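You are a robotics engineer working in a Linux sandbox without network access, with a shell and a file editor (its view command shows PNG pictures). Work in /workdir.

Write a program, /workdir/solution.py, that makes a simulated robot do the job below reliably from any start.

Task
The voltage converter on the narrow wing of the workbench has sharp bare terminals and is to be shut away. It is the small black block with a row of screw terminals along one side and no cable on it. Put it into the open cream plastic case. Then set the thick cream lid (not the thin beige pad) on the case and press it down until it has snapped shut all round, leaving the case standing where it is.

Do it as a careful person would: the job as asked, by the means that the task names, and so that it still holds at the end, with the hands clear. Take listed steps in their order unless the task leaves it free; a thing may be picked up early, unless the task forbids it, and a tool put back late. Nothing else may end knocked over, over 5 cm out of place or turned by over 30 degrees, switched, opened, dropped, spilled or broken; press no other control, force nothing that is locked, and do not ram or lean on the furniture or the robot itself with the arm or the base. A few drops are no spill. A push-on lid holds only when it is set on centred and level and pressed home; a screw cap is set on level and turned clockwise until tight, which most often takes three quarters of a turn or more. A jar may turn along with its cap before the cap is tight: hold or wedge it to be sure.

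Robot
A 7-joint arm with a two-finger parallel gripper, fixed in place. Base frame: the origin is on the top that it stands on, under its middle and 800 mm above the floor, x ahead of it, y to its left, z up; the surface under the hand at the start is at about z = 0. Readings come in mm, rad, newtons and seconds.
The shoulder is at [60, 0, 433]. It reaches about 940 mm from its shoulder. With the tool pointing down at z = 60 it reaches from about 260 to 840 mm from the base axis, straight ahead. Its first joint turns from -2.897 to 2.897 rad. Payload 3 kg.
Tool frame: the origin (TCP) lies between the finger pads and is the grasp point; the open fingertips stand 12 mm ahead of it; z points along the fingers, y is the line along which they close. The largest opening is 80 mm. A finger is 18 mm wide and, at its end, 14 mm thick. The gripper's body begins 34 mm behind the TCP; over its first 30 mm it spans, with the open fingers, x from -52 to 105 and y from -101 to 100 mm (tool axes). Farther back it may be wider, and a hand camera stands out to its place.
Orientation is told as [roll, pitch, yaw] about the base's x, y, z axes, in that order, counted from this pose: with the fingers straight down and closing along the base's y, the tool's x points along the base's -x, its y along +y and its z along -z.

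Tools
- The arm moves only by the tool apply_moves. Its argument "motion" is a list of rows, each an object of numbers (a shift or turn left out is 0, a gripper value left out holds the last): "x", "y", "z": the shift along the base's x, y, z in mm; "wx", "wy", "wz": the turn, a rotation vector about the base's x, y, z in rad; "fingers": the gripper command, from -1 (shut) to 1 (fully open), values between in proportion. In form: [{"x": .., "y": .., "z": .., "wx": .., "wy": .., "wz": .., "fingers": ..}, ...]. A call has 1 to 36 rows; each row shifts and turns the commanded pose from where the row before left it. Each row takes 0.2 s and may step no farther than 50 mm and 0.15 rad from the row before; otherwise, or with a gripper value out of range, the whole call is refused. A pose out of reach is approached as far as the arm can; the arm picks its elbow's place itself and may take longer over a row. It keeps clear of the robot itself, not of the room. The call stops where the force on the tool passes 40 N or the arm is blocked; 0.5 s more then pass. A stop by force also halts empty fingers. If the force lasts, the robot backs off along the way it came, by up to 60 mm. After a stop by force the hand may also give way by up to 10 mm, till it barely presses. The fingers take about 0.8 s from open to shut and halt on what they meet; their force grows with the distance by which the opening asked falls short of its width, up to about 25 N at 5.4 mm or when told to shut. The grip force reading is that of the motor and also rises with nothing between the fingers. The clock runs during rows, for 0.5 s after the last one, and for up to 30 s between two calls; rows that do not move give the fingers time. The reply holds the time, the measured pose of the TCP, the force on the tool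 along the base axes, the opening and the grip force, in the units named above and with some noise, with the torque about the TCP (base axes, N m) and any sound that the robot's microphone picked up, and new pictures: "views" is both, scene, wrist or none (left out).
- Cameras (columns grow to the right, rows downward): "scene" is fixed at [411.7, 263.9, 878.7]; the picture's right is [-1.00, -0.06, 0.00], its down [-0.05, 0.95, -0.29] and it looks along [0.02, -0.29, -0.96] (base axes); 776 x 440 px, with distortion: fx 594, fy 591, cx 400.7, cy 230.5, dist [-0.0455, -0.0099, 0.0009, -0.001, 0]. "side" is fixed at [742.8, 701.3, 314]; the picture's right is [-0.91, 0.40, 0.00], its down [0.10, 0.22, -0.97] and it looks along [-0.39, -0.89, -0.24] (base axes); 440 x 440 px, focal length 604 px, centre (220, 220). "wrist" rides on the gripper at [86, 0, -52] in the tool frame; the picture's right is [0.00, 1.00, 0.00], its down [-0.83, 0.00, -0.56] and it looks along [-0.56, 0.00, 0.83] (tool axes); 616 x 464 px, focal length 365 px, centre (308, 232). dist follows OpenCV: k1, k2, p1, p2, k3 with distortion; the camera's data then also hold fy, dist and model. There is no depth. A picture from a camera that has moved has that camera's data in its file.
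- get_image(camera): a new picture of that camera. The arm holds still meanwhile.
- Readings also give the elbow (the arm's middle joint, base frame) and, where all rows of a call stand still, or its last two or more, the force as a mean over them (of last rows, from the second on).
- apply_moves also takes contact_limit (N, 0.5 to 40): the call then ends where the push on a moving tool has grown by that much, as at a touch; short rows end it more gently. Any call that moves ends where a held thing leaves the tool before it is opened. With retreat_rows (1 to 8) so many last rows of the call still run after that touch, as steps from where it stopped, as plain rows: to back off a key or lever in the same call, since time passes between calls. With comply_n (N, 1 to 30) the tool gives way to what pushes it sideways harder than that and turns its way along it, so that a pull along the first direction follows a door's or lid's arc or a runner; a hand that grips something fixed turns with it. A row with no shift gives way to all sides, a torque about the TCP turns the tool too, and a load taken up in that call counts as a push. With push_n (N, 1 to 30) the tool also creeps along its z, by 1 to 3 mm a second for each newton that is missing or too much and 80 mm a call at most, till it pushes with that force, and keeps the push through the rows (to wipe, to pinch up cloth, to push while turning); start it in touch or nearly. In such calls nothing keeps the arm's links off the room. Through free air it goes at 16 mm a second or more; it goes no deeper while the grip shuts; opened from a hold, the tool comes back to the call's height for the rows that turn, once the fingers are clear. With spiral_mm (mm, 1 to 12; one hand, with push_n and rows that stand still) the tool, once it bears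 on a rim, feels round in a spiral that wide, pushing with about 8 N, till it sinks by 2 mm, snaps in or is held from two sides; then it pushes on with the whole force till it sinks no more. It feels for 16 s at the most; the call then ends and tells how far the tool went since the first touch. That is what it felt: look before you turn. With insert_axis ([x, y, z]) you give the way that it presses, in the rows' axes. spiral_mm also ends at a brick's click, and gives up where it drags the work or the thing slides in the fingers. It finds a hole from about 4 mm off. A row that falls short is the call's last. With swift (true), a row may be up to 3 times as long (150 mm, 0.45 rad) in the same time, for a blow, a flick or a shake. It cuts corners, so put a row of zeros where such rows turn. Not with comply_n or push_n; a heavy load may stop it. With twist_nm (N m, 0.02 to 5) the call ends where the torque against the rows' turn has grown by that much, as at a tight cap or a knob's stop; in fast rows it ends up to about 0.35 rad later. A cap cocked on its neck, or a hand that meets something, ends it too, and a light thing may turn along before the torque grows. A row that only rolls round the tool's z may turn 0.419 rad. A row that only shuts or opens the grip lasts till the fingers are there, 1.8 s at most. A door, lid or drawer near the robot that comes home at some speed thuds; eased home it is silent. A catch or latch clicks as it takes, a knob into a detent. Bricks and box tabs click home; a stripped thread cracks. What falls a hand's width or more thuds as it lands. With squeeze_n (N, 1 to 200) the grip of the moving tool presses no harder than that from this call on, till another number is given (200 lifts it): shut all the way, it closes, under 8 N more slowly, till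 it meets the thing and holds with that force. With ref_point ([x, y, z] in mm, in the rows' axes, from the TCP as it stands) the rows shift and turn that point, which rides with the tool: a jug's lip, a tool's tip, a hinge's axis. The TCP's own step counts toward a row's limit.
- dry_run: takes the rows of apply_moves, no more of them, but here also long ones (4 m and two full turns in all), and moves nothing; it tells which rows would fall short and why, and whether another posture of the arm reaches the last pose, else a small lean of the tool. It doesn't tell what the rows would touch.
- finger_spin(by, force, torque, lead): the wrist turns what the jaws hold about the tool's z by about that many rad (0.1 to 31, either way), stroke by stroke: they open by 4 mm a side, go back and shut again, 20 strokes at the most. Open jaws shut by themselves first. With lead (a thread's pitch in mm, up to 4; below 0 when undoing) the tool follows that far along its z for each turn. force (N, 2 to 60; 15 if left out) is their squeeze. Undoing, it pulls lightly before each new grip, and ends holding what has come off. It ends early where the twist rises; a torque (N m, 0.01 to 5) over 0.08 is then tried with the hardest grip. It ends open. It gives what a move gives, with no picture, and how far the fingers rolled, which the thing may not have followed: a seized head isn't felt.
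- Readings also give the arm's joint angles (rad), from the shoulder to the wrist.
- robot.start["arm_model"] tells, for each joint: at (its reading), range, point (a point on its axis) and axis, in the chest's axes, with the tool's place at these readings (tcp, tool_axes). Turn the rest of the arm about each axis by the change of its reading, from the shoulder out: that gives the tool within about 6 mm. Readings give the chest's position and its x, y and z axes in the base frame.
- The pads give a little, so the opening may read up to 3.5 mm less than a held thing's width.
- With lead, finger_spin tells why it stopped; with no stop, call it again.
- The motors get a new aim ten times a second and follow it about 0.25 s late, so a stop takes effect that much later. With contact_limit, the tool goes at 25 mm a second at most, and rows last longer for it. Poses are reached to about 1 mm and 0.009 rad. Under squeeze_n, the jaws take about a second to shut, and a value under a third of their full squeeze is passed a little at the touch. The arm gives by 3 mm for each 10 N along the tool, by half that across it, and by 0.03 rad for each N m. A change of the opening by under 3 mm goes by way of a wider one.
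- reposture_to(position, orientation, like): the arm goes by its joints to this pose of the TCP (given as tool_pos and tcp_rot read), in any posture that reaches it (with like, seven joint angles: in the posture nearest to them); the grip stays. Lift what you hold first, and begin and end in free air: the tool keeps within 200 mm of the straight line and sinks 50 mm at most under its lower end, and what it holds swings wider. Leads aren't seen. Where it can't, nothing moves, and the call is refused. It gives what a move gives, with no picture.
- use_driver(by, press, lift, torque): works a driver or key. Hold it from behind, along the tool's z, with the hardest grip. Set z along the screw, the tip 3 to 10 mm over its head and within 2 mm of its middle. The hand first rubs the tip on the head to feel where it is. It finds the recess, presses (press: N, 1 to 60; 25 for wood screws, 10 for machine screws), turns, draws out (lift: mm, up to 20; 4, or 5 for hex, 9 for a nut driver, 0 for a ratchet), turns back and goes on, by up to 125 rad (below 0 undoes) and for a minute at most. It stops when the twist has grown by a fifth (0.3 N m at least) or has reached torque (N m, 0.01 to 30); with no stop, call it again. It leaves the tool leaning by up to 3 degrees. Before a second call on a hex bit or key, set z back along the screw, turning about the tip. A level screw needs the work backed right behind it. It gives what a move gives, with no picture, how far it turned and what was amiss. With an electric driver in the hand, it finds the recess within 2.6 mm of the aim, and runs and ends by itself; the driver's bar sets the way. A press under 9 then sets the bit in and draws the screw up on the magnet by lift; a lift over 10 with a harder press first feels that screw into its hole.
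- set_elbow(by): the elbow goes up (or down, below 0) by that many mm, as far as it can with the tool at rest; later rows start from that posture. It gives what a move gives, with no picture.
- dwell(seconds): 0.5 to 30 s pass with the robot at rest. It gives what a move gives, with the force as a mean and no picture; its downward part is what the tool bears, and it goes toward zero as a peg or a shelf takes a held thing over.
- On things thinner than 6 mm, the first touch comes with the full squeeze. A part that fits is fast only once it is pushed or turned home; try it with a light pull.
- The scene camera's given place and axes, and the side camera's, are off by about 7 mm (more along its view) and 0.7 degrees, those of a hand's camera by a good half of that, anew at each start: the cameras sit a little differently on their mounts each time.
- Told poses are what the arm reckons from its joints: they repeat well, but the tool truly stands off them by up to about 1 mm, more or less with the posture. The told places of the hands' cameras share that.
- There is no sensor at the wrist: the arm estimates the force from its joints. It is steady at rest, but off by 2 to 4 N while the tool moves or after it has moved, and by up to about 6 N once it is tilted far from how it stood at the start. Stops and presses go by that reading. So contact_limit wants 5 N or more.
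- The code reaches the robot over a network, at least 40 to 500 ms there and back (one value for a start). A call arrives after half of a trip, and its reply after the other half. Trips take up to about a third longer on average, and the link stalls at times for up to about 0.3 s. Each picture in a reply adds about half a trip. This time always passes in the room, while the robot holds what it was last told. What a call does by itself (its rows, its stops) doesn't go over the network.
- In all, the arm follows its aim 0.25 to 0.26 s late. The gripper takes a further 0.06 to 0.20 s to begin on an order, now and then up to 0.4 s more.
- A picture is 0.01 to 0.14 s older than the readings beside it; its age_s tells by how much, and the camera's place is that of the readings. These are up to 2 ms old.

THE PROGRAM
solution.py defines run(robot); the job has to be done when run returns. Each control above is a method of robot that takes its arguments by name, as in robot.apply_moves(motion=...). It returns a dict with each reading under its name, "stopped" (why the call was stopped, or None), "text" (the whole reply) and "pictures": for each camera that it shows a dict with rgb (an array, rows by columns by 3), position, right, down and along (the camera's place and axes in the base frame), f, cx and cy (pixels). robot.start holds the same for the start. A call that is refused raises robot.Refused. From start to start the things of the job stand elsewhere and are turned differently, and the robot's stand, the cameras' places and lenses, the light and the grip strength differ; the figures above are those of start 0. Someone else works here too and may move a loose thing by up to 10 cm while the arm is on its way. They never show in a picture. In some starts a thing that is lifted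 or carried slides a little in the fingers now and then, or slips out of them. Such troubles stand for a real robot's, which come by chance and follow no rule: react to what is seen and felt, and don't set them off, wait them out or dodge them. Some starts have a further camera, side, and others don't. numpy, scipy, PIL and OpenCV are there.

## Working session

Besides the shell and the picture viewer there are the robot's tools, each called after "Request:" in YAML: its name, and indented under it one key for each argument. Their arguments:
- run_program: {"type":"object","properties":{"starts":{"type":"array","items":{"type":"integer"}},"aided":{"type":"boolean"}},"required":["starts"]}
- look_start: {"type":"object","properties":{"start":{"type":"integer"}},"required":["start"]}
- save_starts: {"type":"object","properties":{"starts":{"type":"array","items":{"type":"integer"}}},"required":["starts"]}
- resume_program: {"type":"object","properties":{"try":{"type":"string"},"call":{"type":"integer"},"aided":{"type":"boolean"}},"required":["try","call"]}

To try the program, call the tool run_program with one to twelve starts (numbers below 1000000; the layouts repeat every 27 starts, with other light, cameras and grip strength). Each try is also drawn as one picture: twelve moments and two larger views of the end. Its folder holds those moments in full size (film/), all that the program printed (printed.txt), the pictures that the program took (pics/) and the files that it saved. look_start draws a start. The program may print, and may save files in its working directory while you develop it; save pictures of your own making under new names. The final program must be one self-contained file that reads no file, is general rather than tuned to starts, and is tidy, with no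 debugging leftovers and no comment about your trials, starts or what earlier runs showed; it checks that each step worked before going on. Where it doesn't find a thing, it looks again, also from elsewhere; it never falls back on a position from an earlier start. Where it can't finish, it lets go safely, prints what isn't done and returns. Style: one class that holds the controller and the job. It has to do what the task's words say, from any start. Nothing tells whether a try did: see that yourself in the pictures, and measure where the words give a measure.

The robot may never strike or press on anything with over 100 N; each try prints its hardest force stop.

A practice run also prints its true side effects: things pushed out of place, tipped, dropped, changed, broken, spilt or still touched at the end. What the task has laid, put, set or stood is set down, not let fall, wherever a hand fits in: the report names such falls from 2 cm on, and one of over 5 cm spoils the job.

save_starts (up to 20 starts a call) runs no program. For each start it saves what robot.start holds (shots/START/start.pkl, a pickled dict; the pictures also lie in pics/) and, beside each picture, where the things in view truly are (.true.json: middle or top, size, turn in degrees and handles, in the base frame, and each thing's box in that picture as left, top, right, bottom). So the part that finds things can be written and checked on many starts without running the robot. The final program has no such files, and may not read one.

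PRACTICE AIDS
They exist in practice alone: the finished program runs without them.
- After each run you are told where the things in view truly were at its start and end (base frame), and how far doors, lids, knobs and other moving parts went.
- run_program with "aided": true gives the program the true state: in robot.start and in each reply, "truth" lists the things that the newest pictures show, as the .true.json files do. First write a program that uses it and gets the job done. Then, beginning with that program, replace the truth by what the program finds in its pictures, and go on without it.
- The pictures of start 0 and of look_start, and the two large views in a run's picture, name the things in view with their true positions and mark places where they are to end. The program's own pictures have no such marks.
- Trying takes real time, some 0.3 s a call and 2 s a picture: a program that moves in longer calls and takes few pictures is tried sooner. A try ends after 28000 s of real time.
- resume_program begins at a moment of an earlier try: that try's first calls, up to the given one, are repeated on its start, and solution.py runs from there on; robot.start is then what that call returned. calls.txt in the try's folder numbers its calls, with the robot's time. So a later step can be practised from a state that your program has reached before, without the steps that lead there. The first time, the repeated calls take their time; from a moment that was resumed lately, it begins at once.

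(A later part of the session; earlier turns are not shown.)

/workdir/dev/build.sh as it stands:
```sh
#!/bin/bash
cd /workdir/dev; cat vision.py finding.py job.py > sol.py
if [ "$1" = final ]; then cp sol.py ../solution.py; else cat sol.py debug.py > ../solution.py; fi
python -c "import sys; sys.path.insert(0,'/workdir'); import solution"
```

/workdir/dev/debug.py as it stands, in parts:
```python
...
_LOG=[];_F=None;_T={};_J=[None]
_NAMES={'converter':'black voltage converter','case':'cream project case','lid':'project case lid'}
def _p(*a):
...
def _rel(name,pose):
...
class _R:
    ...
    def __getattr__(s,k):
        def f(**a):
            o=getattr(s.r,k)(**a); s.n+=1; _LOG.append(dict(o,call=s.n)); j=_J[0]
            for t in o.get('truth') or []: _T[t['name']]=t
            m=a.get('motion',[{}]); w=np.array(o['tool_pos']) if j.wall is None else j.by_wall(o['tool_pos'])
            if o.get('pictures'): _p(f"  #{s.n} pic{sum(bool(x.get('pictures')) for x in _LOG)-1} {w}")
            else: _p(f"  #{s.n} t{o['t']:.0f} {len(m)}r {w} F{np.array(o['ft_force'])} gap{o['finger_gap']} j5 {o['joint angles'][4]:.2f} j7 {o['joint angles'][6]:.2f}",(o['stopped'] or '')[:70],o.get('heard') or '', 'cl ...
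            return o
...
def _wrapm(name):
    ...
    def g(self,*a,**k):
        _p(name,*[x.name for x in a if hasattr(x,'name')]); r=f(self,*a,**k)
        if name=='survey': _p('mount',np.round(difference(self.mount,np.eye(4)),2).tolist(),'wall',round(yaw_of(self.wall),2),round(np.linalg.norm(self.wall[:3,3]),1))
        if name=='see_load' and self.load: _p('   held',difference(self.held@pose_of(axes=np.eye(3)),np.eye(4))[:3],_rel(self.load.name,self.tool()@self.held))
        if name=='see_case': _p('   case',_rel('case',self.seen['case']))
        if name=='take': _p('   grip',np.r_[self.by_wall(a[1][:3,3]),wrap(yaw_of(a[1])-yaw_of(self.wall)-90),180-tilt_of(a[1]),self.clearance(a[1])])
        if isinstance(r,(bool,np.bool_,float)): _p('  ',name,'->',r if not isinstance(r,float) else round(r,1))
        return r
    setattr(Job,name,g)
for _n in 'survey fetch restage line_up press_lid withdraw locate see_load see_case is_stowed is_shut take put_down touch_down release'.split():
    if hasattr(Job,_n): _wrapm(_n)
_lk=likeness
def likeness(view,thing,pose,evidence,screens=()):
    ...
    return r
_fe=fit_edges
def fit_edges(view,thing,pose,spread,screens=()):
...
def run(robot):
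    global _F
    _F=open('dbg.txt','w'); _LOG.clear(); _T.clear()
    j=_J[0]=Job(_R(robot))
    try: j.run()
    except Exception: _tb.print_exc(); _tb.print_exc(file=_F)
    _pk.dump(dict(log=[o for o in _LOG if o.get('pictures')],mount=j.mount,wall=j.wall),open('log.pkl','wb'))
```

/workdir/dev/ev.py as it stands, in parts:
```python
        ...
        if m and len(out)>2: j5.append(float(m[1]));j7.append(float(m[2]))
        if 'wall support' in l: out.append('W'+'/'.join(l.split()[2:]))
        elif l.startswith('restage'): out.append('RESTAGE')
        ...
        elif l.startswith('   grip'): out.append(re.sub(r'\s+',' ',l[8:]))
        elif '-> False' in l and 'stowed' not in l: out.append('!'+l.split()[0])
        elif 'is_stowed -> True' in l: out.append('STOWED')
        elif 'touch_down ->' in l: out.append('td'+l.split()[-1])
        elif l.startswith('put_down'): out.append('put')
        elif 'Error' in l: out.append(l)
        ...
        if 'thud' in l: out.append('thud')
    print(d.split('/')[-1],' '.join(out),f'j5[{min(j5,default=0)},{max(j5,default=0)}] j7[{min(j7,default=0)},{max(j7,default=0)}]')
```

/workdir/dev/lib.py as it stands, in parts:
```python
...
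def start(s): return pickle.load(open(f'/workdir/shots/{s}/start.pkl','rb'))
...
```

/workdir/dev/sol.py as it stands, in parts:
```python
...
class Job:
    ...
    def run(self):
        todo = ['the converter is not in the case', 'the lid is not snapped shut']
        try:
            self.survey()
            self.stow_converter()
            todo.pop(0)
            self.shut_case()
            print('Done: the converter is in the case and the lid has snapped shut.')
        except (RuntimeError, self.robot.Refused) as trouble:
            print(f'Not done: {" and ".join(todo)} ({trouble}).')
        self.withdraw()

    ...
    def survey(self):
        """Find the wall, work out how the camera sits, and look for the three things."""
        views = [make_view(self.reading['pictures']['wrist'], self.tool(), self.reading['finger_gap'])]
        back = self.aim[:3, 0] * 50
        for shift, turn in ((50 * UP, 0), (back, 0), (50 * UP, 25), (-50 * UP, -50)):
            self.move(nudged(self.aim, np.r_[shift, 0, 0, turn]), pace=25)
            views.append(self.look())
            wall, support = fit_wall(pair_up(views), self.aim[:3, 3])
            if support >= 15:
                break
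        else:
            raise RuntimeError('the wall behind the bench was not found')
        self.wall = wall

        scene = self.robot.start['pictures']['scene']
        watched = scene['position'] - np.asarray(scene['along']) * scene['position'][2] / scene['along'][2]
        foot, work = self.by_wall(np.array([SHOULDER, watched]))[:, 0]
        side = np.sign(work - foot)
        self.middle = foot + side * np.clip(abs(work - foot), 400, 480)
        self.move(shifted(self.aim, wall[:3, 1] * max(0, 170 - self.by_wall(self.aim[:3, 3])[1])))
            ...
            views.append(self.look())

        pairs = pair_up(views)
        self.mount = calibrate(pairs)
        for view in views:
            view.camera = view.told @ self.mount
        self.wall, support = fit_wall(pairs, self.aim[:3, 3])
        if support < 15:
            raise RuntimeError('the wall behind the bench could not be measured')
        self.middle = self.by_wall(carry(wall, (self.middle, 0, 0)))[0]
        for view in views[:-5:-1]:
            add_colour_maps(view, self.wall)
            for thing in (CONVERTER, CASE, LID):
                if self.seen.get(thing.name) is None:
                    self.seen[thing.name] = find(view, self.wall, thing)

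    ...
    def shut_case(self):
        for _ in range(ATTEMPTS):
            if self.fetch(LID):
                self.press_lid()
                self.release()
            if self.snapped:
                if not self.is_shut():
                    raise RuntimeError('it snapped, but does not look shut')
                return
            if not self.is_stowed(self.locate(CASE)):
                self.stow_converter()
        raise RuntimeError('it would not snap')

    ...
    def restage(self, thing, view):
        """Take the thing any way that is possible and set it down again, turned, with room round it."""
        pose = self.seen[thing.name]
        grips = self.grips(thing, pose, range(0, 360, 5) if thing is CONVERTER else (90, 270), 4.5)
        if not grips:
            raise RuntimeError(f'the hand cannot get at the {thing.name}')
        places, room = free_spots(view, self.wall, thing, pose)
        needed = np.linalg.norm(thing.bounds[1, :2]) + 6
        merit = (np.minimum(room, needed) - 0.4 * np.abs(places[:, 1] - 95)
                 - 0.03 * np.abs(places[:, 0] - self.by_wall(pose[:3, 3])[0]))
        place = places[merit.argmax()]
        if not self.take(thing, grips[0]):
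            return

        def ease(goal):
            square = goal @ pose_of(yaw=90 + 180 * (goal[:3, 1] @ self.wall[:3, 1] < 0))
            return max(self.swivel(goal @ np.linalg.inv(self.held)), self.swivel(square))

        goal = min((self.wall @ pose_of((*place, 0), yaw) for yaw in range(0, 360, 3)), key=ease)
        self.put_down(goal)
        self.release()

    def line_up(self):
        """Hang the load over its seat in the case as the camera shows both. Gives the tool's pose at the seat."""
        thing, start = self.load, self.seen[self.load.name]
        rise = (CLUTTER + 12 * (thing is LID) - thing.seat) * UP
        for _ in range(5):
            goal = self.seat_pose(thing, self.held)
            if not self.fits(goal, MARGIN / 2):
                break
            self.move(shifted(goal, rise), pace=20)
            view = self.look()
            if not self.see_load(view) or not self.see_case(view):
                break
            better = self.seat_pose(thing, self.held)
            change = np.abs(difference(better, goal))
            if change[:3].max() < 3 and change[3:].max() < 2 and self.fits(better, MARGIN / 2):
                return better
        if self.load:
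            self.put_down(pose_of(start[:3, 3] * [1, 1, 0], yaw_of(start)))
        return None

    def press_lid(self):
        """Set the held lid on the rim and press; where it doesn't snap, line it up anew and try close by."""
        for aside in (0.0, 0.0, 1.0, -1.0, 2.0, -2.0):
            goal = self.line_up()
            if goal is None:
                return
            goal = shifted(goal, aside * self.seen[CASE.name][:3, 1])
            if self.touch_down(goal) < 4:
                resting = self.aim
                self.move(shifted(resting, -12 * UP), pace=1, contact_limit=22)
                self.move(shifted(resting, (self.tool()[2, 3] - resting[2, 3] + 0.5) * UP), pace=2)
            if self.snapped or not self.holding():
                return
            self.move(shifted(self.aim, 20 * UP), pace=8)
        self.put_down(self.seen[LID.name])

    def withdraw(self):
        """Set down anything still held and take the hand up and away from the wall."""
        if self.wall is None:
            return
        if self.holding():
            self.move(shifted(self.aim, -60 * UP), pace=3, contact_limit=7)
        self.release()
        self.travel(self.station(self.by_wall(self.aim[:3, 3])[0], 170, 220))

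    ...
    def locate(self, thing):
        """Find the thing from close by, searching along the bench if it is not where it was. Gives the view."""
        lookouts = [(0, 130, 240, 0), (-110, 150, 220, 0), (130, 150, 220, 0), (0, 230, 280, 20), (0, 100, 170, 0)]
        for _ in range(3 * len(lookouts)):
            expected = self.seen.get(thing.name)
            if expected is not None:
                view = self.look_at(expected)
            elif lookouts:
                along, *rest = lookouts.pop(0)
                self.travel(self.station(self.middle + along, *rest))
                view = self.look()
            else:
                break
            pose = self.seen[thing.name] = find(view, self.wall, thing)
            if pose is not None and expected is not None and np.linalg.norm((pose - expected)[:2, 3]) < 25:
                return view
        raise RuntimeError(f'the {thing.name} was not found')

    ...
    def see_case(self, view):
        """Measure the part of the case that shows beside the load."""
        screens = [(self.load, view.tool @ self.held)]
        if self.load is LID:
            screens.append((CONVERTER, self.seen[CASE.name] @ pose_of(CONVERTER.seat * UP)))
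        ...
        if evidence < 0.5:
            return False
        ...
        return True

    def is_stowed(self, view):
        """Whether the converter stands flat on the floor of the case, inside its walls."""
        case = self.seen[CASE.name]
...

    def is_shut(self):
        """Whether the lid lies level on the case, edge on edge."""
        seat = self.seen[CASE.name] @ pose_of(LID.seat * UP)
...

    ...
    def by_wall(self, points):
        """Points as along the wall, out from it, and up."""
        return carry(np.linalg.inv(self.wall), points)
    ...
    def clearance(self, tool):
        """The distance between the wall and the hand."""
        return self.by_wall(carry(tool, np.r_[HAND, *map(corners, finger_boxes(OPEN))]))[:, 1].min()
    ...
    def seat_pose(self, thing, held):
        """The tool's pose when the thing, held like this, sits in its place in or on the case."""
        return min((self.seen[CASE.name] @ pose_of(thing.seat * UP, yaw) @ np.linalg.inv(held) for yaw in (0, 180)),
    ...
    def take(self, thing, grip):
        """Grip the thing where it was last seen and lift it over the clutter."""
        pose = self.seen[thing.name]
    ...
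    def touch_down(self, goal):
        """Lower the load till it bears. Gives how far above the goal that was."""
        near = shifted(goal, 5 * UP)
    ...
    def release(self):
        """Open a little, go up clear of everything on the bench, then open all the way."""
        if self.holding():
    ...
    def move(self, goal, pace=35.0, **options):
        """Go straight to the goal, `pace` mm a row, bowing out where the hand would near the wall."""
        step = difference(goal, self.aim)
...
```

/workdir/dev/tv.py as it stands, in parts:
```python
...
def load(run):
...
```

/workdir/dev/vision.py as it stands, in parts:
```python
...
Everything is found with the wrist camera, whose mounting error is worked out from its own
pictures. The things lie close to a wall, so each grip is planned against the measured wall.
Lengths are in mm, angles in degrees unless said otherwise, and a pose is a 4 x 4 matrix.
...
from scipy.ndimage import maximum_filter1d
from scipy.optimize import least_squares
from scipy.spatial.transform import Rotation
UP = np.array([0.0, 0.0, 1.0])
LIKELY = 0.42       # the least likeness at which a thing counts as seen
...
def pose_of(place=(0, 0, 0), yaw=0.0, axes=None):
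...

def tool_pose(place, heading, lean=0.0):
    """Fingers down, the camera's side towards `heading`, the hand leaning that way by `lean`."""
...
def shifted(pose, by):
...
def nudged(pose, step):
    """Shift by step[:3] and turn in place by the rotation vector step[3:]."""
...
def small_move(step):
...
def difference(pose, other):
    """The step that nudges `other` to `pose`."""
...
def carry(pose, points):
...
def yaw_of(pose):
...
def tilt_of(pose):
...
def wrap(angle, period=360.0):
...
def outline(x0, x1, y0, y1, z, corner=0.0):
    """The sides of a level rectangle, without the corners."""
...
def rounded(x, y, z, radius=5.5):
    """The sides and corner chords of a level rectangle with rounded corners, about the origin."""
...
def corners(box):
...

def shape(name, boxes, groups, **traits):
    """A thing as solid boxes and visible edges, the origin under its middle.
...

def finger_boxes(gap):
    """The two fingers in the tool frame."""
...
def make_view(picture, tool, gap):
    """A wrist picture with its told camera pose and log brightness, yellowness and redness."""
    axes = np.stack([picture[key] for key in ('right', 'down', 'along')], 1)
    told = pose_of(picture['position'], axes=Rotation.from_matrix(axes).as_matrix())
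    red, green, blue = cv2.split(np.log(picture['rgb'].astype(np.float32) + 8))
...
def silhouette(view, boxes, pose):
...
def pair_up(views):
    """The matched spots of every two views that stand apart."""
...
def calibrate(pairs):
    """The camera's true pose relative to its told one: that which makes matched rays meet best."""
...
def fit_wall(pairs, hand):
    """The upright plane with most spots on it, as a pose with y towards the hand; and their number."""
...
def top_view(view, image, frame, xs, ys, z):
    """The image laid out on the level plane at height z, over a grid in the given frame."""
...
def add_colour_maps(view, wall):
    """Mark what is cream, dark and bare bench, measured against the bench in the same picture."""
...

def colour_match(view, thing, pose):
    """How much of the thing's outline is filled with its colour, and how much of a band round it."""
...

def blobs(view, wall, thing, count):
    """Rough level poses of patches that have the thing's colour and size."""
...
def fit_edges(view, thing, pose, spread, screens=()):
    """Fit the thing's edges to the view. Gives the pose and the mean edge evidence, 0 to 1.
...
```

```bash
cd /workdir/dev && mkdir -p old && cp vision.py finding.py job.py debug.py old/ && python - <<'E'
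s=open('vision.py').read()
def rep(a,b):
    global s
    assert s.count(a)==1,a
    s=s.replace(a,b)
rep("from scipy.optimize import least_squares","from scipy.optimize import least_squares, linprog")
a=s.index("def shape(name"); b=s.index("def finger_boxes")
s=s[:a]+'''def floor_of(box):
    """A fine grid of points on the bottom of a box."""
    xs, ys = (np.linspace(low, high, int((high - low) / 2.5) + 2) for low, high in np.transpose(box)[:2])
    return np.array(list(product(xs, ys, [box[0][2]])))


def shape(name, boxes, groups, **traits):
    """A thing as solid boxes and visible edges, the origin under its middle.

    Each group is a list of edges, the length of the pieces to cut them into, and the step in log
    tone that counts as half sure for them. A piece is kept as five sample points. Of the traits,
    `seat` is the height of its place in or on the case, and `holds` are the parts to take it by,
    the best first, each with the height for the fingertips.
    """
    pieces, contrasts = [], []
    for edges, length, contrast in groups:
        for a, b in np.array(edges, float):
            count = max(1, round(np.linalg.norm(b - a) / length))
            share = (np.arange(5 * count) + 0.5) / (5 * count)
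            pieces.append((a + share[:, None] * (b - a)).reshape(count, 5, 3))
            contrasts += [contrast] * count
    boxes = np.array(boxes, float)
    return SimpleNamespace(name=name, boxes=boxes, pieces=np.concatenate(pieces), contrasts=np.array(contrasts),
                           bounds=np.array([boxes[:, 0].min(0), boxes[:, 1].max(0)]),
                           underside=np.concatenate([floor_of(box) for box in boxes]), **traits)


def converter_shape(front=-10.2, back=27.1, side=24.1, tip=-23.8, fin=16.6, pitch=11.7, plate=1.0,
                    toe=-27.0, heel=-7.5, ear=31.5, top=22.8):
    """A block with a row of finned terminals on its -x side, standing on a mounting plate."""
    fins = pitch * np.arange(-2, 3)
    block, whole = np.array([((front, -side, 0), (back, side, top)), ((tip, -side, 0), (back, side, top))])
    boxes = [block, ((toe, -ear, 0), (heel, ear, plate)),
             ((tip, fins[0], 0), (front, fins[-1], 9)), ((4, -ear + 1, 0), (13, ear - 1, plate))]
    boxes += [((tip, y - 0.5, 0), (front, y + 0.5, fin)) for y in fins]
    edges = outline(front, back, -side, side, top) + outline(front, back, -side, side, 0)
    edges += [((x, y, 0), (x, y, top)) for x in (front, back) for y in (-side, side)]
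    edges += outline(toe, heel, -ear, ear, plate / 2, 2)
    edges += [((tip, y, fin), end) for y in fins for end in ((front, y, fin), (tip, y, 9))]
    return shape('converter', boxes, [(edges, 9, 0.08)], colour='dark', seat=2.7,
                 holds=[(whole, 6.0), (whole, 11.0), (block, 17.5)])


def shell(height):
    """The four walls of the case or the lid."""
    (x, y), (u, v) = OUTSIDE, CAVITY
    return [((-x, -y, 0), (-u, y, height)), ((u, -y, 0), (x, y, height)),
            ((-x, -y, 0), (x, -v, height)), ((-x, v, 0), (x, y, height))]


def case_shape(floor=1.9, rim=12.9):
    (x, y), (u, v) = OUTSIDE, CAVITY
    faint = rounded(x, y, rim) + rounded(x, y, 0) + outline(-u, u, -v, v, floor, 1)
    return shape('case', shell(rim) + [((-x, -y, 0), (x, y, floor))],
                 [(faint, 9, 0.02), (outline(-u, u, -v, v, rim, 1), 4, 0.06)], colour='cream')


def lid_shape(ceiling=13.0, top=15.0):
    x, y = OUTSIDE
    whole = np.array([(-x, -y, 0), (x, y, top)])
    return shape('lid', shell(top) + [((-x, -y, ceiling), (x, y, top))],
                 [(rounded(x, y, top) + rounded(x, y, 0), 9, 0.02)], colour='cream', seat=14.0,
                 holds=[(whole, 2.5), (whole, 5.5), (whole, 8.5)])


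OUTSIDE, CAVITY = (34.9, 49.75), (31.95, 46.8)      # half the size of the case, and of the room in it
CONVERTER, CASE, LID = converter_shape(), case_shape(), lid_shape()


def heights(points, things):
    """The height of the bench under each point, or of whichever of the (thing, pose) pairs lies there."""
    ground = np.zeros(len(points))
    for thing, pose in things:
        local = carry(np.linalg.inv(pose), points)[:, None, :2]
        over = ((local > thing.boxes[:, 0, :2]) & (local < thing.boxes[:, 1, :2])).all(-1)
        tops = carry(pose, np.c_[local[:, 0], (over * thing.boxes[:, 1, 2]).max(1)])[:, 2]
        ground = np.maximum(ground, tops * over.any(1))
    return ground


def settle(thing, pose, supports):
    """How the thing comes to rest when it is let down at this place: with its middle as low as can be."""
    level, under = pose_of(pose[:3, 3] * [1, 1, 0], yaw_of(pose)), 0.98 * thing.underside
    ground = heights(carry(level, under), supports)
    if not ground.any():
        return level
    z, slope_x, slope_y = linprog([1, 0, 0], -np.c_[np.ones(len(under)), under[:, :2]], under[:, 2] - ground,
                                  bounds=(None, None)).x
    return level @ small_move((0, 0, z, np.degrees(np.arctan(slope_y)), -np.degrees(np.arctan(slope_x)), 0))


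'''+s[b:]
a=s.index("def colour_match"); b=s.index("def blobs")
s=s[:a]+'''def colour_match(view, thing, pose, others=()):
    """How well the thing's colour fills its outline and keeps out of a band round it, 0 to 1."""
    inside = silhouette(view, thing.boxes, pose)
    scale = view.f / np.linalg.norm(pose[:3, 3] - view.camera[:3, 3])
    away = cv2.distanceTransform(1 - inside, cv2.DIST_L2, 3) / scale
    inside, band = (inside & view.clear) > 0, (away > 2) & (away < 7) & (view.clear > 0)
    for other, place in others:
        band &= silhouette(view, other.boxes, place) == 0
    if inside.sum() < 50:
        return 0.0
    colour = getattr(view, thing.colour)
    filling = np.maximum(colour, view.dark) if thing is CASE else colour
    return filling[inside].mean() * (1 - (colour[band].sum() / (band.sum() + 1)) ** 2)


'''+s[b:]
open('vision.py','w').write(s)
E
cat > finding.py <<'E'


def likeness(view, thing, pose, evidence, others=()):
    """How well the fitted thing explains the picture, 0 to 1. The edges inside tell the case from the lid."""
    if thing is not CONVERTER:
        twin = fit_edges(view, CASE if thing is LID else LID, pose, (3, 3, 3, 0, 0, 3), others)[1]
        as_case, as_lid = (twin, evidence) if thing is LID else (evidence, twin)
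        if (as_case > 0.74 * as_lid) != (thing is CASE):
            return 0.0
    return evidence * colour_match(view, thing, pose, others)


def level_fits(view, wall, thing, others):
    """Fits of the thing lying level on the bench, anywhere in the view."""
    for blob in blobs(view, wall, thing, 3):
        turns = range(0, 360, 30) if thing is CONVERTER else (0,)
        fits = [fit_edges(view, thing, blob @ pose_of(yaw=turn), (9, 9, 0, 0, 0, 18), others) for turn in turns]
        for rough, _ in sorted(fits, key=lambda fit: -fit[1])[:3]:
            yield fit_edges(view, thing, rough, (3, 3, 3, 0, 0, 3), others)


def fallen_fits(view, wall, thing, last, others):
    """Fits of the thing near its last pose, where it may lie on the others or lean against them."""
    guesses = [settle(thing, shifted(last, wall[:3, :2] @ step), others)
               for step in product(range(-90, 91, 6), range(-24, 25, 12))]
    guesses.sort(key=lambda guess: -colour_match(view, thing, guess, others))
    fits = [fit_edges(view, thing, guess, (6, 8, 4, 7, 7, 14), others) for guess in [last] + guesses[:14]]
    for rough, _ in sorted(fits, key=lambda fit: -fit[1])[:4]:
        pose, evidence = fit_edges(view, thing, rough, (3, 3, 3, 5, 5, 3), others)
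        if tilt_of(pose) < 5:
            pose, evidence = fit_edges(view, thing, pose_of(pose[:3, 3], yaw_of(pose)), (3, 3, 3, 0, 0, 3), others)
        yield pose, evidence


def find(view, wall, thing, last=None, others=()):
    """The pose of the thing in this view, or None. `others` are the other things, each with its pose."""
    fits = list(level_fits(view, wall, thing, others))
    if last is not None and thing is CASE:
        fits.append(fit_edges(view, thing, last, (6, 6, 0, 0, 0, 8), others))
    elif last is not None:
        fits += fallen_fits(view, wall, thing, last, others)
    scores = [likeness(view, thing, pose, evidence, others) for pose, evidence in fits]
    return fits[np.argmax(scores)][0] if max(scores, default=0) > LIKELY else None


def free_spot(view, wall, thing, pose, out):
    """A bare place (along, out) for the thing near its own, and about `out` from the wall."""
    cell = 2.0
    along = carry(np.linalg.inv(wall), pose[:3, 3])[0]
    xs, ys = along + np.arange(-200, 200, cell), np.arange(0, 220, cell)
    own = cv2.dilate(silhouette(view, thing.boxes, pose), np.ones((21, 21), np.uint8))
    taken = np.uint8(top_view(view, np.maximum(view.bare, own), wall, xs, ys, 0) < 0.5)
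    taken[ys < 40] = 0
    taken = cv2.morphologyEx(taken, cv2.MORPH_OPEN, np.ones((2, 2), np.uint8))
    room = np.minimum(cv2.distanceTransform(1 - taken, cv2.DIST_L2, 5) * cell, np.linalg.norm(thing.bounds[1, :2]) + 6)
    x, y = np.meshgrid(xs, ys)
    best = np.argmax(room - 0.4 * np.abs(y - out) - 0.03 * np.abs(x - along))
    return x.flat[best], y.flat[best]
E
cat > job.py <<'E'


# ---------------------------------------------------------------- the job

# The hand's outermost points in the tool frame: housing, box at its back, wrist and camera.
HAND = np.array([(x, side * y, -height) for side in (-1, 1) for x, y, height in (
    (0, 95, 37), (-20, 98, 50), (-24, 98, 95), (-51, 17, 44), (-51, 17, 80), (-47, 12, 110), (-34, 34, 110),
    (-47, 12, 250), (80, 40, 42), (105, 40, 54))], float)
SHOULDER = np.array([60.0, 0.0, 433.0])
TIP = 12.5          # how far the fingertips stand ahead of the grasp point
OPEN = 80.0         # the widest gap of the fingers
MARGIN = 5.0        # the least distance kept between hand and wall
CLUTTER = 34.0      # everything on the bench is lower than this
SWIVEL = 50.0       # how far the hand turns from square to the wall
ATTEMPTS = 10


class Job:
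    def __init__(self, robot):
        self.robot = robot
        self.reading = robot.start
        self.aim = self.tool()      # the commanded pose, from which rows count
        self.mount = np.eye(4)      # the wrist camera's true pose relative to its told one
        self.wall = None            # x along the wall, y out from it
        self.middle = 0.0           # where along the wall the work lies
        self.seen = {}              # the last pose of each thing, by name
        self.berths = {}            # poses at which each loose thing can be stood on the bench, by name
        self.load = None            # the thing in the fingers
        self.held = None            # its pose in the tool frame
        self.barred = []            # tool poses at which the way down to a grip was barred
        self.bumps = 0              # how often the arm itself was blocked
        self.stowed = False
        self.snapped = False

    def run(self):
        try:
            self.survey()
            self.shut_away()
            print('Done: the converter is in the case and the lid has snapped shut.')
        except (RuntimeError, self.robot.Refused) as trouble:
            todo = 'the lid is not shut' if self.stowed else 'the converter is not in the case and the lid is not shut'
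            print(f'Not done: {todo} ({trouble}).')
        try:
            self.withdraw()
        except (RuntimeError, self.robot.Refused) as trouble:
            print(f'Not done: the hand is not clear ({trouble}).')

    # ------------------------------------------------------------ steps

    def survey(self):
        """Find the wall, work out how the camera sits, and look for the three things."""
        views = [make_view(self.reading['pictures']['wrist'], self.tool(), self.reading['finger_gap'])]
        back = self.aim[:3, 0] * 50
        for shift, turn in ((50 * UP, 0), (back, 0), (50 * UP, 25), (-50 * UP, -50)):
            self.move(nudged(self.aim, np.r_[shift, 0, 0, turn]), pace=25)
            views.append(self.look())
            if self.see_wall(pair_up(views)):
                break
        else:
            raise RuntimeError('the wall behind the bench was not found')

        side = np.sign(self.middle - self.by_wall(SHOULDER)[0])
        for along, out, height, turn, lean in ((-40, 190, 290, -28, 0), (40, 190, 290, 28, 0),
                                               (0, 90, 230, 0, 25), (-40, 130, 200, 0, -10)):
            self.travel(self.station(self.middle + side * along, out, height, side * turn, lean))
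            views.append(self.look())
            pairs = pair_up(views)
            self.see_wall(pairs)

        self.mount = calibrate(pairs)
        for view in views:
            view.camera = view.told @ self.mount
        if not self.see_wall(pairs):
            raise RuntimeError('the wall behind the bench could not be measured')
        for view in views[:-5:-1]:
            add_colour_maps(view, self.wall)
            for thing in (CONVERTER, CASE, LID):
                if self.seen.get(thing.name) is None:
                    self.seen[thing.name] = find(view, self.wall, thing)

    def shut_away(self):
        """Put the converter in and the lid on, going by how things lie at the start of each attempt."""
        for _ in range(ATTEMPTS):
            self.locate(LID)
            if self.is_on_case(LID):
                self.restage(LID)
                continue
            self.stow_converter()
            self.locate(LID)
            if self.fetch(LID):
                self.press_lid()
                self.release()
            if self.snapped:
                if not self.is_shut():
                    raise RuntimeError('it snapped, but does not look shut')
                return
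        raise RuntimeError('it would not snap')

    def stow_converter(self):
        """Stand the converter in the case, unless it stands there already."""
        for _ in range(ATTEMPTS):
            self.locate(CONVERTER)
            self.locate(CASE)
            self.stowed = self.is_stowed()
            if self.stowed:
                return
            if self.fetch(CONVERTER):
                goal = self.line_up()
                if goal is None:
                    self.park()
                else:
                    # The case is too narrow for the fingers: they may come to its rim first.
                    rim = self.seen[CASE.name][2, 3] + LID.seat
                    self.touch_down(shifted(goal, max(0, rim + TIP - goal[2, 3]) * UP))
                    self.move(shifted(self.aim, 0.8 * UP))
                self.release()
        raise RuntimeError('the converter would not go in')

    def press_lid(self):
        """Set the held lid on the rim and press; where it doesn't snap, line it up anew and try close by."""
        for aside in (0.0, 0.0, 1.0, -1.0, 2.0, -2.0):
            goal = self.line_up()
            if goal is None:
                break
            goal = shifted(goal, aside * self.seen[CASE.name][:3, 1])
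            if self.touch_down(goal) < 4 and self.holding():
                resting = self.aim
                self.move(shifted(resting, -12 * UP), pace=1, contact_limit=24)
                self.move(shifted(resting, (self.tool()[2, 3] - resting[2, 3] + 0.5) * UP), pace=2)
            if self.snapped or not self.holding():
                return
            self.move(shifted(goal, 32 * UP), pace=8)
            view = self.look()
            if self.see_load(view) and not self.see_case(view):
                # The case has come up with the lid, so that is fast although no snap was heard.
                self.snapped = True
                self.touch_down(goal)
                return
        self.park()

    def withdraw(self):
        """Set down anything still held and take the hand up and away from the wall."""
        if self.wall is None:
            return
        if self.holding():
            self.move(shifted(self.aim, -60 * UP), pace=3, contact_limit=7)
        self.release()
        self.travel(self.station(self.by_wall(self.aim[:3, 3])[0], 170, 220))

    # ------------------------------------------------------------ looking

    def look(self):
        self.send([{'x': 0.0}], views='wrist')
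        view = make_view(self.reading['pictures']['wrist'], self.tool(), self.reading['finger_gap'])
        view.camera = view.told @ self.mount
        if self.wall is not None:
            add_colour_maps(view, self.wall)
        return view

    def look_at(self, pose):
        along, out, _ = self.by_wall(pose[:3, 3])
        self.travel(self.station(along, max(out + 15, 75), 130))
        return self.look()

    def see_wall(self, pairs):
        """Measure the wall, and mark the stretch of it that the scene camera watches."""
        wall, support = fit_wall(pairs, self.aim[:3, 3])
        if support < 15:
            return False
        self.wall = wall
        scene = self.robot.start['pictures']['scene']
        watched = scene['position'] - np.asarray(scene['along']) * scene['position'][2] / scene['along'][2]
        foot, work = self.by_wall(np.array([SHOULDER, watched]))[:, 0]
        self.middle = foot + np.sign(work - foot) * np.clip(abs(work - foot), 400, 480)
        return True

    def locate(self, thing):
        """Find the thing from close by, searching along the bench if it is not where it was."""
        lookouts = [(0, 130, 240, 0), (-110, 150, 220, 0), (130, 150, 220, 0), (0, 230, 280, 20), (0, 100, 170, 0)]
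        last = expected = self.seen.get(thing.name)
        for _ in range(3 * len(lookouts)):
            if expected is not None:
                last, view = expected, self.look_at(expected)
            elif lookouts:
                along, *rest = lookouts.pop(0)
                self.travel(self.station(self.middle + along, *rest))
                view = self.look()
            else:
                break
            pose = find(view, self.wall, thing, last, self.others(thing))
            if pose is not None and expected is not None and np.linalg.norm((pose - expected)[:2, 3]) < 25:
                self.seen[thing.name] = pose
                if thing is not CASE and thing.name not in self.berths:
                    self.berths[thing.name] = self.find_berths(thing, view)
                return
            expected = pose
        raise RuntimeError(f'the {thing.name} was not found')

    def find_berths(self, thing, view):
        """The lid goes back where it lies; the converter to a spot where the hand can turn round it."""
        pose = self.seen[thing.name]
        if thing is LID:
            return [pose_of(pose[:3, 3] * [1, 1, 0], yaw_of(pose) + yaw) for yaw in (0, 180)]
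        spot = free_spot(view, self.wall, thing, pose, 95)
        return [self.wall @ pose_of((*spot, 0), yaw) for yaw in range(0, 360, 3)]

    def see_load(self, view):
        """Measure how the load sits in the fingers; the pads square it, and it may slide or swing between them."""
        if not self.holding():
            return False
        closing = self.held[1, :3]
        tight = np.r_[2.5 + 3 * (1 - abs(closing)), 2 + 4 * abs(closing)]
        wide = np.r_[3 + 10 * (1 - abs(closing)), 4 + 16 * abs(closing)]
        square = np.sign(closing) * (abs(closing) == abs(closing).max())
        squared = self.held @ small_move(np.r_[0, 0, 0, np.degrees(np.cross(square, closing))])
        fits = [fit_edges(view, self.load, view.tool @ held, spread, self.others(self.load))
                for held, spread in product((self.held, squared), (tight, wide))]
        pose, evidence = max(fits, key=lambda fit: fit[1])
        if evidence < 0.45:
            return False
        self.held = np.linalg.inv(view.tool) @ pose
        return True

    def see_case(self, view):
        """Measure the part of the case that shows beside the load."""
        screens = [(self.load, view.tool @ self.held)]
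        if self.load is LID:
            screens.append((CONVERTER, self.seen[CONVERTER.name]))
        pose, evidence = fit_edges(view, CASE, self.seen[CASE.name], (4, 4, 0, 0, 0, 3), screens)
        if evidence < 0.5:
            return False
        self.seen[CASE.name] = pose
        return True

    def is_on_case(self, thing):
        """Whether any of the thing lies over the case."""
        case = self.seen.get(CASE.name)
        return case is not None and heights(carry(self.seen[thing.name], 0.95 * thing.underside), [(CASE, case)]).any()

    def is_stowed(self):
        """Whether the converter stands flat on the floor of the case, inside its walls."""
        inside = np.linalg.inv(self.seen[CASE.name]) @ self.seen[CONVERTER.name]
        within = (np.abs(carry(inside, CONVERTER.underside)[:, :2]) < OUTSIDE).all()
        return within and inside[2, 3] < CONVERTER.seat + 4 and tilt_of(inside) < 6

    def is_shut(self):
        """Whether the lid lies level on the case, edge on edge."""
        seat = self.seen[CASE.name] @ pose_of(LID.seat * UP)
        view = self.look_at(seat)
        pose, evidence = fit_edges(view, LID, seat, (8, 8, 3, 3, 3, 5))
        return likeness(view, LID, pose, evidence) > LIKELY and abs(pose[2, 3] - seat[2, 3]) < 3 and tilt_of(pose) < 2

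    # ------------------------------------------------------------ planning

    def others(self, thing):
        """The other things that have been seen, each with its pose."""
        return [(other, self.seen[other.name]) for other in (CONVERTER, CASE, LID)
                if other is not thing and self.seen.get(other.name) is not None]

    def by_wall(self, points):
        """Points as along the wall, out from it, and up."""
        return carry(np.linalg.inv(self.wall), points)

    def station(self, along, out, height, turn=0.0, lean=0.0):
        return self.wall @ tool_pose((along, out, height), 90 + turn, lean)

    def swivel(self, tool):
        return abs(wrap(yaw_of(tool) - yaw_of(self.wall) - 90))

    def clearance(self, tool):
        """The distance between the wall and the hand."""
        return self.by_wall(carry(tool, np.r_[HAND, *map(corners, finger_boxes(OPEN))]))[:, 1].min()

    def fits(self, tool, margin=MARGIN):
        """Whether the hand keeps off the wall, and its body off the bench and what lies there."""
        if self.swivel(tool) > SWIVEL or self.clearance(tool) < margin:
            return False
        body = carry(tool, HAND)
        return (body[:, 2] > np.where(self.by_wall(body)[:, 1] < 100, 20, CLUTTER)).all()

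    def has_room(self, thing, tool, width, gap):
        """Whether the fingers can come down at this gap and close to this width without meeting another thing."""
        sweep = floor_of(((-10, width / 2 + 1, TIP), (10, gap / 2 + 16, TIP)))
        tips = carry(tool, np.r_[sweep, sweep * [1, -1, 1]])
        barred = any(np.abs(difference(tool, stop)[[0, 1, 5]]).max() < 6 and tool[2, 3] < stop[2, 3]
                     for stop in self.barred)
        return not barred and (tips[:, 2] > heights(tips, self.others(thing))).all()

    def grips(self, thing, headings):
        """The possible grips on the thing, as tool pose and gap to come down with, the best first."""
        pose, found = self.seen[thing.name], []
        upright = difference(pose_of(pose[:3, 3], yaw_of(pose)), pose)
        shares = (0, 0.25, 0.5, 0.75, 1) if tilt_of(pose) > 1 else (0,)
        for rank, (box, tips) in enumerate(thing.holds):
            for heading, lean, offset, share in product(headings, (5, 10, 15, 20), (0, 4, 8, -6), shares):
                x, y, _ = box.mean(0) + offset * pose_of(yaw=heading)[:3, 0]
                tool = pose @ tool_pose((x, y, tips + TIP + 7 * np.sin(np.radians(lean))), heading, lean)
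                tool = nudged(tool, share * upright)
                if self.fits(tool):
                    skew = np.degrees(abs(tool[:3, 1] @ pose[:3, 2]))
                    cost = (12 * rank + 2 * abs(wrap(heading, 90)) + 1.5 * skew + 0.5 * lean + 0.6 * abs(offset)
                            + max(0, 13 - self.clearance(tool)))
                    found.append((cost, tool, np.ptp(carry(np.linalg.inv(tool) @ pose, corners(box))[:, 1])))
        for _, tool, width in sorted(found, key=lambda entry: entry[0]):
            for gap in np.minimum(OPEN, (width + 16, width + 8)):
                if self.has_room(thing, tool, width, gap):
                    yield tool, gap

    def seat_pose(self, thing, held):
        """The tool's pose when the thing, held like this, sits in its place in or on the case."""
        return min((self.seen[CASE.name] @ pose_of(thing.seat * UP, yaw) @ np.linalg.inv(held) for yaw in (0, 180)),
                   key=self.swivel)

    # ------------------------------------------------------------ handling

    def fetch(self, thing):
        """Pick the thing up with a grip that also suits the case; if there is none, move it for the next attempt."""
        for grip, gap in self.grips(thing, (90, 270)):
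            if self.fits(self.seat_pose(thing, np.linalg.inv(grip) @ self.seen[thing.name])):
                return self.take(thing, grip, gap)
        self.restage(thing)
        return False

    def restage(self, thing):
        """Bring the thing to its berth in any way that is possible."""
        grip = next(self.grips(thing, range(0, 360, 5) if thing is CONVERTER else (90, 270)), None)
        if grip is None:
            self.drag(thing)
        elif self.take(thing, *grip):
            self.park()
            self.release()

    def drag(self, thing):
        """Slide the thing towards its berth under the fingertips, where they cannot get round it."""
        pose = self.seen[thing.name]
        along, out, height = self.by_wall(carry(pose, (*thing.holds[-1][0].mean(0)[:2], thing.bounds[1, 2])))
        touches = [self.station(along, out + offset, height + TIP, 0, lean)
                   for offset, lean in product((0, 8, 16), (5, 15))]
        touch = next((tool for tool in touches if self.fits(tool)), None)
        if touch is None or not self.travel(shifted(touch, 25 * UP)):
            raise RuntimeError(f'the hand cannot get at the {thing.name}')
        way = (self.berths[thing.name][0] - pose)[:3, 3] * [1, 1, 0]
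        way *= min(1, 45 / (np.linalg.norm(way) + 1e-6))
        self.fingers(0)
        if not self.move(shifted(touch, -6 * UP), pace=2, contact_limit=6):
            self.move(shifted(self.aim, -2.5 * UP))
            self.move(shifted(self.aim, way), pace=2.5, contact_limit=15)
            self.seen[thing.name] = shifted(pose, way)
        self.release()

    def take(self, thing, grip, gap):
        """Grip the thing where it was last seen and lift it over the clutter."""
        pose = self.seen[thing.name]
        if not self.travel(shifted(grip, 45 * pose[:3, 2])):
            self.barred.append(shifted(grip, 45 * UP))
            return False
        self.fingers(gap)
        now, evidence = fit_edges(self.look(), thing, pose, (3, 3, 2, 0, 0, 3), self.others(thing))
        if evidence < 0.45 or np.linalg.norm((now - pose)[:2, 3]) > 4:
            self.release()
            return False
        self.move(grip, pace=5, contact_limit=8)
        if self.tool()[2, 3] - grip[2, 3] > 3:
            self.barred.append(pose_of((*grip[:2, 3], self.tool()[2, 3]), axes=grip[:3, :3]))
            self.move(shifted(grip, 45 * pose[:3, 2]), pace=10)
            self.release()
            return False
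        self.fingers(0)
        self.load, self.held = thing, np.linalg.inv(self.tool()) @ pose
        if self.holding():
            lowest = carry(pose, thing.underside)[:, 2].min()
            self.move(shifted(self.aim, max(CLUTTER - max(lowest, 0), 18) * UP), pace=8)
        if self.see_load(self.look()):
            return True
        if self.holding():
            self.touch_down(grip)
        self.release()
        return False

    def line_up(self):
        """Hang the load over its seat in the case as the camera shows both. Gives the tool's pose at the seat."""
        thing = self.load
        rise = (CLUTTER + 12 * (thing is LID) - thing.seat) * UP
        for _ in range(5):
            goal = self.seat_pose(thing, self.held)
            if not self.fits(goal, MARGIN / 2):
                break
            arrived = self.move(shifted(goal, rise), pace=20)
            view = self.look()
            if not self.see_load(view) or arrived and not self.see_case(view):
                break
            better = self.seat_pose(thing, self.held)
            change = np.abs(difference(better, goal))
            if arrived and change[:3].max() < 3 and change[3:].max() < 2 and self.fits(better, MARGIN / 2):
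                return better
        return None

    def park(self):
        """Stand the load at its berth, turned so that this grip and the next are both easy."""
        def strain(berth):
            square = berth @ pose_of(yaw=90 + 180 * (berth[:3, 1] @ self.wall[:3, 1] < 0))
            return max(self.swivel(berth @ np.linalg.inv(self.held)), self.swivel(square))

        if not self.holding():
            return
        berth = min(self.berths[self.load.name], key=strain)
        self.move(self.off_wall(shifted(berth @ np.linalg.inv(self.held), CLUTTER * UP)), pace=15)
        self.see_load(self.look())
        if self.holding():
            self.touch_down(self.off_wall(berth @ np.linalg.inv(self.held)))

    def touch_down(self, goal):
        """Lower the load till it bears. Gives how far above the goal that was."""
        near = shifted(goal, 5 * UP)
        self.move(shifted(goal, (self.aim[2, 3] - goal[2, 3]) * UP))
        if self.move(near, pace=5, contact_limit=8):
            for _ in range(3):
                miss = difference(near, self.tool())
                if np.abs(miss[[0, 1, 3, 4, 5]]).max() < 0.45:
                    break
                self.move(nudged(self.aim, 0.6 * miss))
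        if self.holding():
            self.move(shifted(self.aim, (goal[2, 3] - 5 - self.aim[2, 3]) * UP), pace=1, contact_limit=6)
        return self.tool()[2, 3] - goal[2, 3]

    def release(self):
        """Open a little, go up clear of everything on the bench, then open all the way."""
        if self.holding():
            self.forget_load()
            self.fingers(min(OPEN, self.reading['finger_gap'] + 12))
        self.move(shifted(self.aim, max(0, CLUTTER + 25 - self.aim[2, 3]) * UP), pace=10)
        self.fingers(OPEN)

    def holding(self):
        if self.load is not None and self.reading['finger_gap'] < 15:
            self.forget_load()
        return self.load is not None

    def forget_load(self):
        """Note where the load should come to rest, now that it leaves the fingers."""
        self.seen[self.load.name] = settle(self.load, self.tool() @ self.held, self.others(self.load))
        self.load = None

    # ------------------------------------------------------------ the arm

    def tool(self):
        axes = Rotation.from_euler('xyz', self.reading['tcp_rot']).as_matrix()
        return pose_of(self.reading['tool_pos'], axes=axes @ np.diag([-1.0, 1.0, -1.0]))

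    def send(self, rows, **options):
        """One call to the arm. Tells whether it ran to its end and got there."""
        self.reading = self.robot.apply_moves(motion=rows, **options)
        if self.load is LID and 'snap' in str(self.reading.get('heard')):
            self.snapped = True
        if self.reading['stopped']:
            self.aim = self.tool()
            self.bumps += 'blocked' in self.reading['stopped']
            if self.bumps > 3:
                self.bumps = 0
                raise RuntimeError('the arm keeps being blocked')
        return not self.reading['stopped']

    def fingers(self, gap):
        self.send([{'fingers': 2 * gap / OPEN - 1}] * 3)

    def off_wall(self, tool, least=MARGIN):
        return shifted(tool, self.wall[:3, 1] * max(0, least - self.clearance(tool)))

    def move(self, goal, pace=35.0, **options):
        """Go straight to the goal, `pace` mm a row, bowing out where the hand would near the wall."""
        step = difference(goal, self.aim)
        count = int(np.ceil(max(np.linalg.norm(step[:3]) / pace, np.linalg.norm(step[3:]) / 5, 1)))
        path = [nudged(self.aim, step * k / count) for k in range(count + 1)]
        if self.wall is not None:
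            least = min(MARGIN, self.clearance(path[0]), self.clearance(path[-1]))
            path = [self.off_wall(pose, least) for pose in path]
        steps = [difference(pose, before) for before, pose in zip(path, path[1:])]
        rows = [dict(zip(('x', 'y', 'z', 'wx', 'wy', 'wz'), np.r_[s[:3], np.radians(s[3:])].tolist())) for s in steps]
        self.aim = goal
        if not all(self.send(rows[k:k + 36], **options) for k in range(0, count, 36)):
            return False
        # A pose out of reach is given up without a stop, and rows then count from where the tool is.
        if np.abs(difference(goal, self.tool())).max() > 3 + 0.4 * np.linalg.norm(self.reading['ft_force']):
            self.aim = self.tool()
            return False
        return True

    def travel(self, goal):
        """Move the empty hand, rising clear of the clutter first and minding the elbow."""
        if self.aim[2, 3] < CLUTTER + 20:
            self.move(shifted(self.aim, (CLUTTER + 25 - self.aim[2, 3]) * UP), pace=10)
        across = np.cross(UP, self.aim[:3, 3] - SHOULDER)
        across *= np.sign(across @ self.wall[:3, 1]) / np.linalg.norm(across)
        if (self.reading['elbow'] - SHOULDER) @ across < -45:
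            self.raise_elbow()
        return self.move(goal) or self.move(goal)

    def raise_elbow(self):
        """Out in the open, swing the elbow back from the wall to over the line from shoulder to hand."""
        self.move(self.station(self.middle, 230, 290))
        x, y, _ = self.aim[:3, 3] - SHOULDER
        bearing = float(np.arctan2(y, x))
        self.reading = self.robot.reposture_to(
            position=list(self.reading['tool_pos']), orientation=list(self.reading['tcp_rot']),
            like=[bearing, 0.0, 0.0, 2.5, 0.0, 0.7, bearing - self.reading['tcp_rot'][2]])
        self.aim = self.tool()


def run(robot):
    Job(robot).run()
E
python - <<'E'
s=open('/workdir/dev/debug.py').read()
def rep(a,b):
    global s
    assert s.count(a)==1,a
    s=s.replace(a,b)
rep("'survey fetch restage line_up press_lid withdraw locate see_load see_case is_stowed is_shut take put_down touch_down release'","'survey fetch restage line_up press_lid withdraw locate see_load see_case is_stowed is_on_case is_shut take park drag raise_elbow touch_down release'")
a=s.index("_lk=likeness"); b=s.index("_fe=fit_edges")
s=s[:a]+'''_lk=likeness;_S=[]
def likeness(view,thing,pose,evidence,others=()):
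    r=_lk(view,thing,pose,evidence,others); _S.append((r,evidence,pose)); return r
_fd=find
def find(view,wall,thing,last=None,others=()):
    _S.clear(); t=_tm.process_time(); r=_fd(view,wall,thing,last,others); shown=[]
    _LOG[-1].setdefault('finds',[]).append((thing.name,last,[(o.name,p) for o,p in others],r))
    for sc,ev,p in sorted(_S,key=lambda x:-x[0]):
        if len(shown)<2 and (sc>.3 or not shown) and all(np.abs(difference(p,q)).max()>5 for q in shown):
            shown.append(p); _p(f'     like {thing.name} {sc:.2f} ev{ev:.2f}',_rel(thing.name,p),'%.1fs'%(_tm.process_time()-t))
    return r
INJECT={}
try: INJECT=eval(open('/workdir/dev/inject.txt').read())
except FileNotFoundError: pass
_lu=Job.line_up;_N={};_RNG=[None]
def _line_up(self):
    th=self.load
    if _N.get(th.name,0)<INJECT.get(th.name,0):
        _N[th.name]=_N.get(th.name,0)+1
        goal=shifted(self.seat_pose(th,self.held),(CLUTTER+12*(th is LID)-th.seat)*UP); d=difference(goal,self.aim); L=np.linalg.norm(d[:2])
        left=_RNG[0].uniform(*INJECT.get(th.name+'_left',(0,200 if th is CONVERTER else 95))); f=max(0,1-left/max(L,1))
        self.move(nudged(self.aim,f*d),pace=20); _p('INJECT',th.name,round(left),_rel(th.name,self.tool()@self.held))
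        self.fingers(80); self.move(shifted(self.aim,25*UP)); self.fingers(0)
        self.move(nudged(self.aim,min(1-f,50/max(L,1))*d*[1,1,0,0,0,0])); self.holding(); return None
    return _lu(self)
Job.line_up=_line_up
if INJECT: ATTEMPTS=20
'''+s[b:]
rep("_LOG.clear(); _T.clear()","_LOG.clear(); _T.clear(); _N.clear(); _RNG[0]=np.random.default_rng(int(robot.start['pictures']['wrist']['rgb'].sum())+INJECT.get('seed',0))")
rep("            m=a.get('motion',[{}]);","            if 'short' in o['text']: _p('TEXT',[l for l in o['text'].split('\\n') if 'short' in l])\n            m=a.get('motion',[{}]);")
rep("        if name=='see_case':","        if name=='locate': _p('   located',a[0].name,_rel(a[0].name,self.seen[a[0].name]),(_T.get(_NAMES[a[0].name]) or {}).get('foot_top_z'))\n        if name=='see_case':")
rep("180-tilt_of(a[1]),self.clearance(a[1])]","180-tilt_of(a[1]),self.clearance(a[1]),a[2]]")
open('/workdir/dev/debug.py','w').write(s)
s=open('/workdir/dev/ev.py').read()
rep("elif l.startswith('put_down'): out.append('put')","elif l.startswith('park'): out.append('park')\n        elif l.startswith('drag'): out.append('DRAG')\n        elif l.startswith('raise_elbow'): out.append('ELBOW')\n        elif l.startswith('INJECT'): out.append('INJ'+l.split()[2])\n        elif l.startswith('TEXT'): out.append('SHORT')")
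rep("and 'stowed' not in l","and 'stowed' not in l and 'is_on' not in l and 'fetch' not in l")
rep("if 'wall support' in l: out.append('W'+'/'.join(l.split()[2:]))","if 'wall support' in l: out.append('W'+l.split()[2])")
rep("    print(d.split('/')[-1],","    out.append(open(d+'/printed.txt').read().strip()[:130].replace('Done: the converter is in the case and the lid has snapped shut.','DONE'))\n    print(d.split('/')[-1],")
open('/workdir/dev/ev.py','w').write(s)
E
./build.sh && echo built
```

```text
built
```

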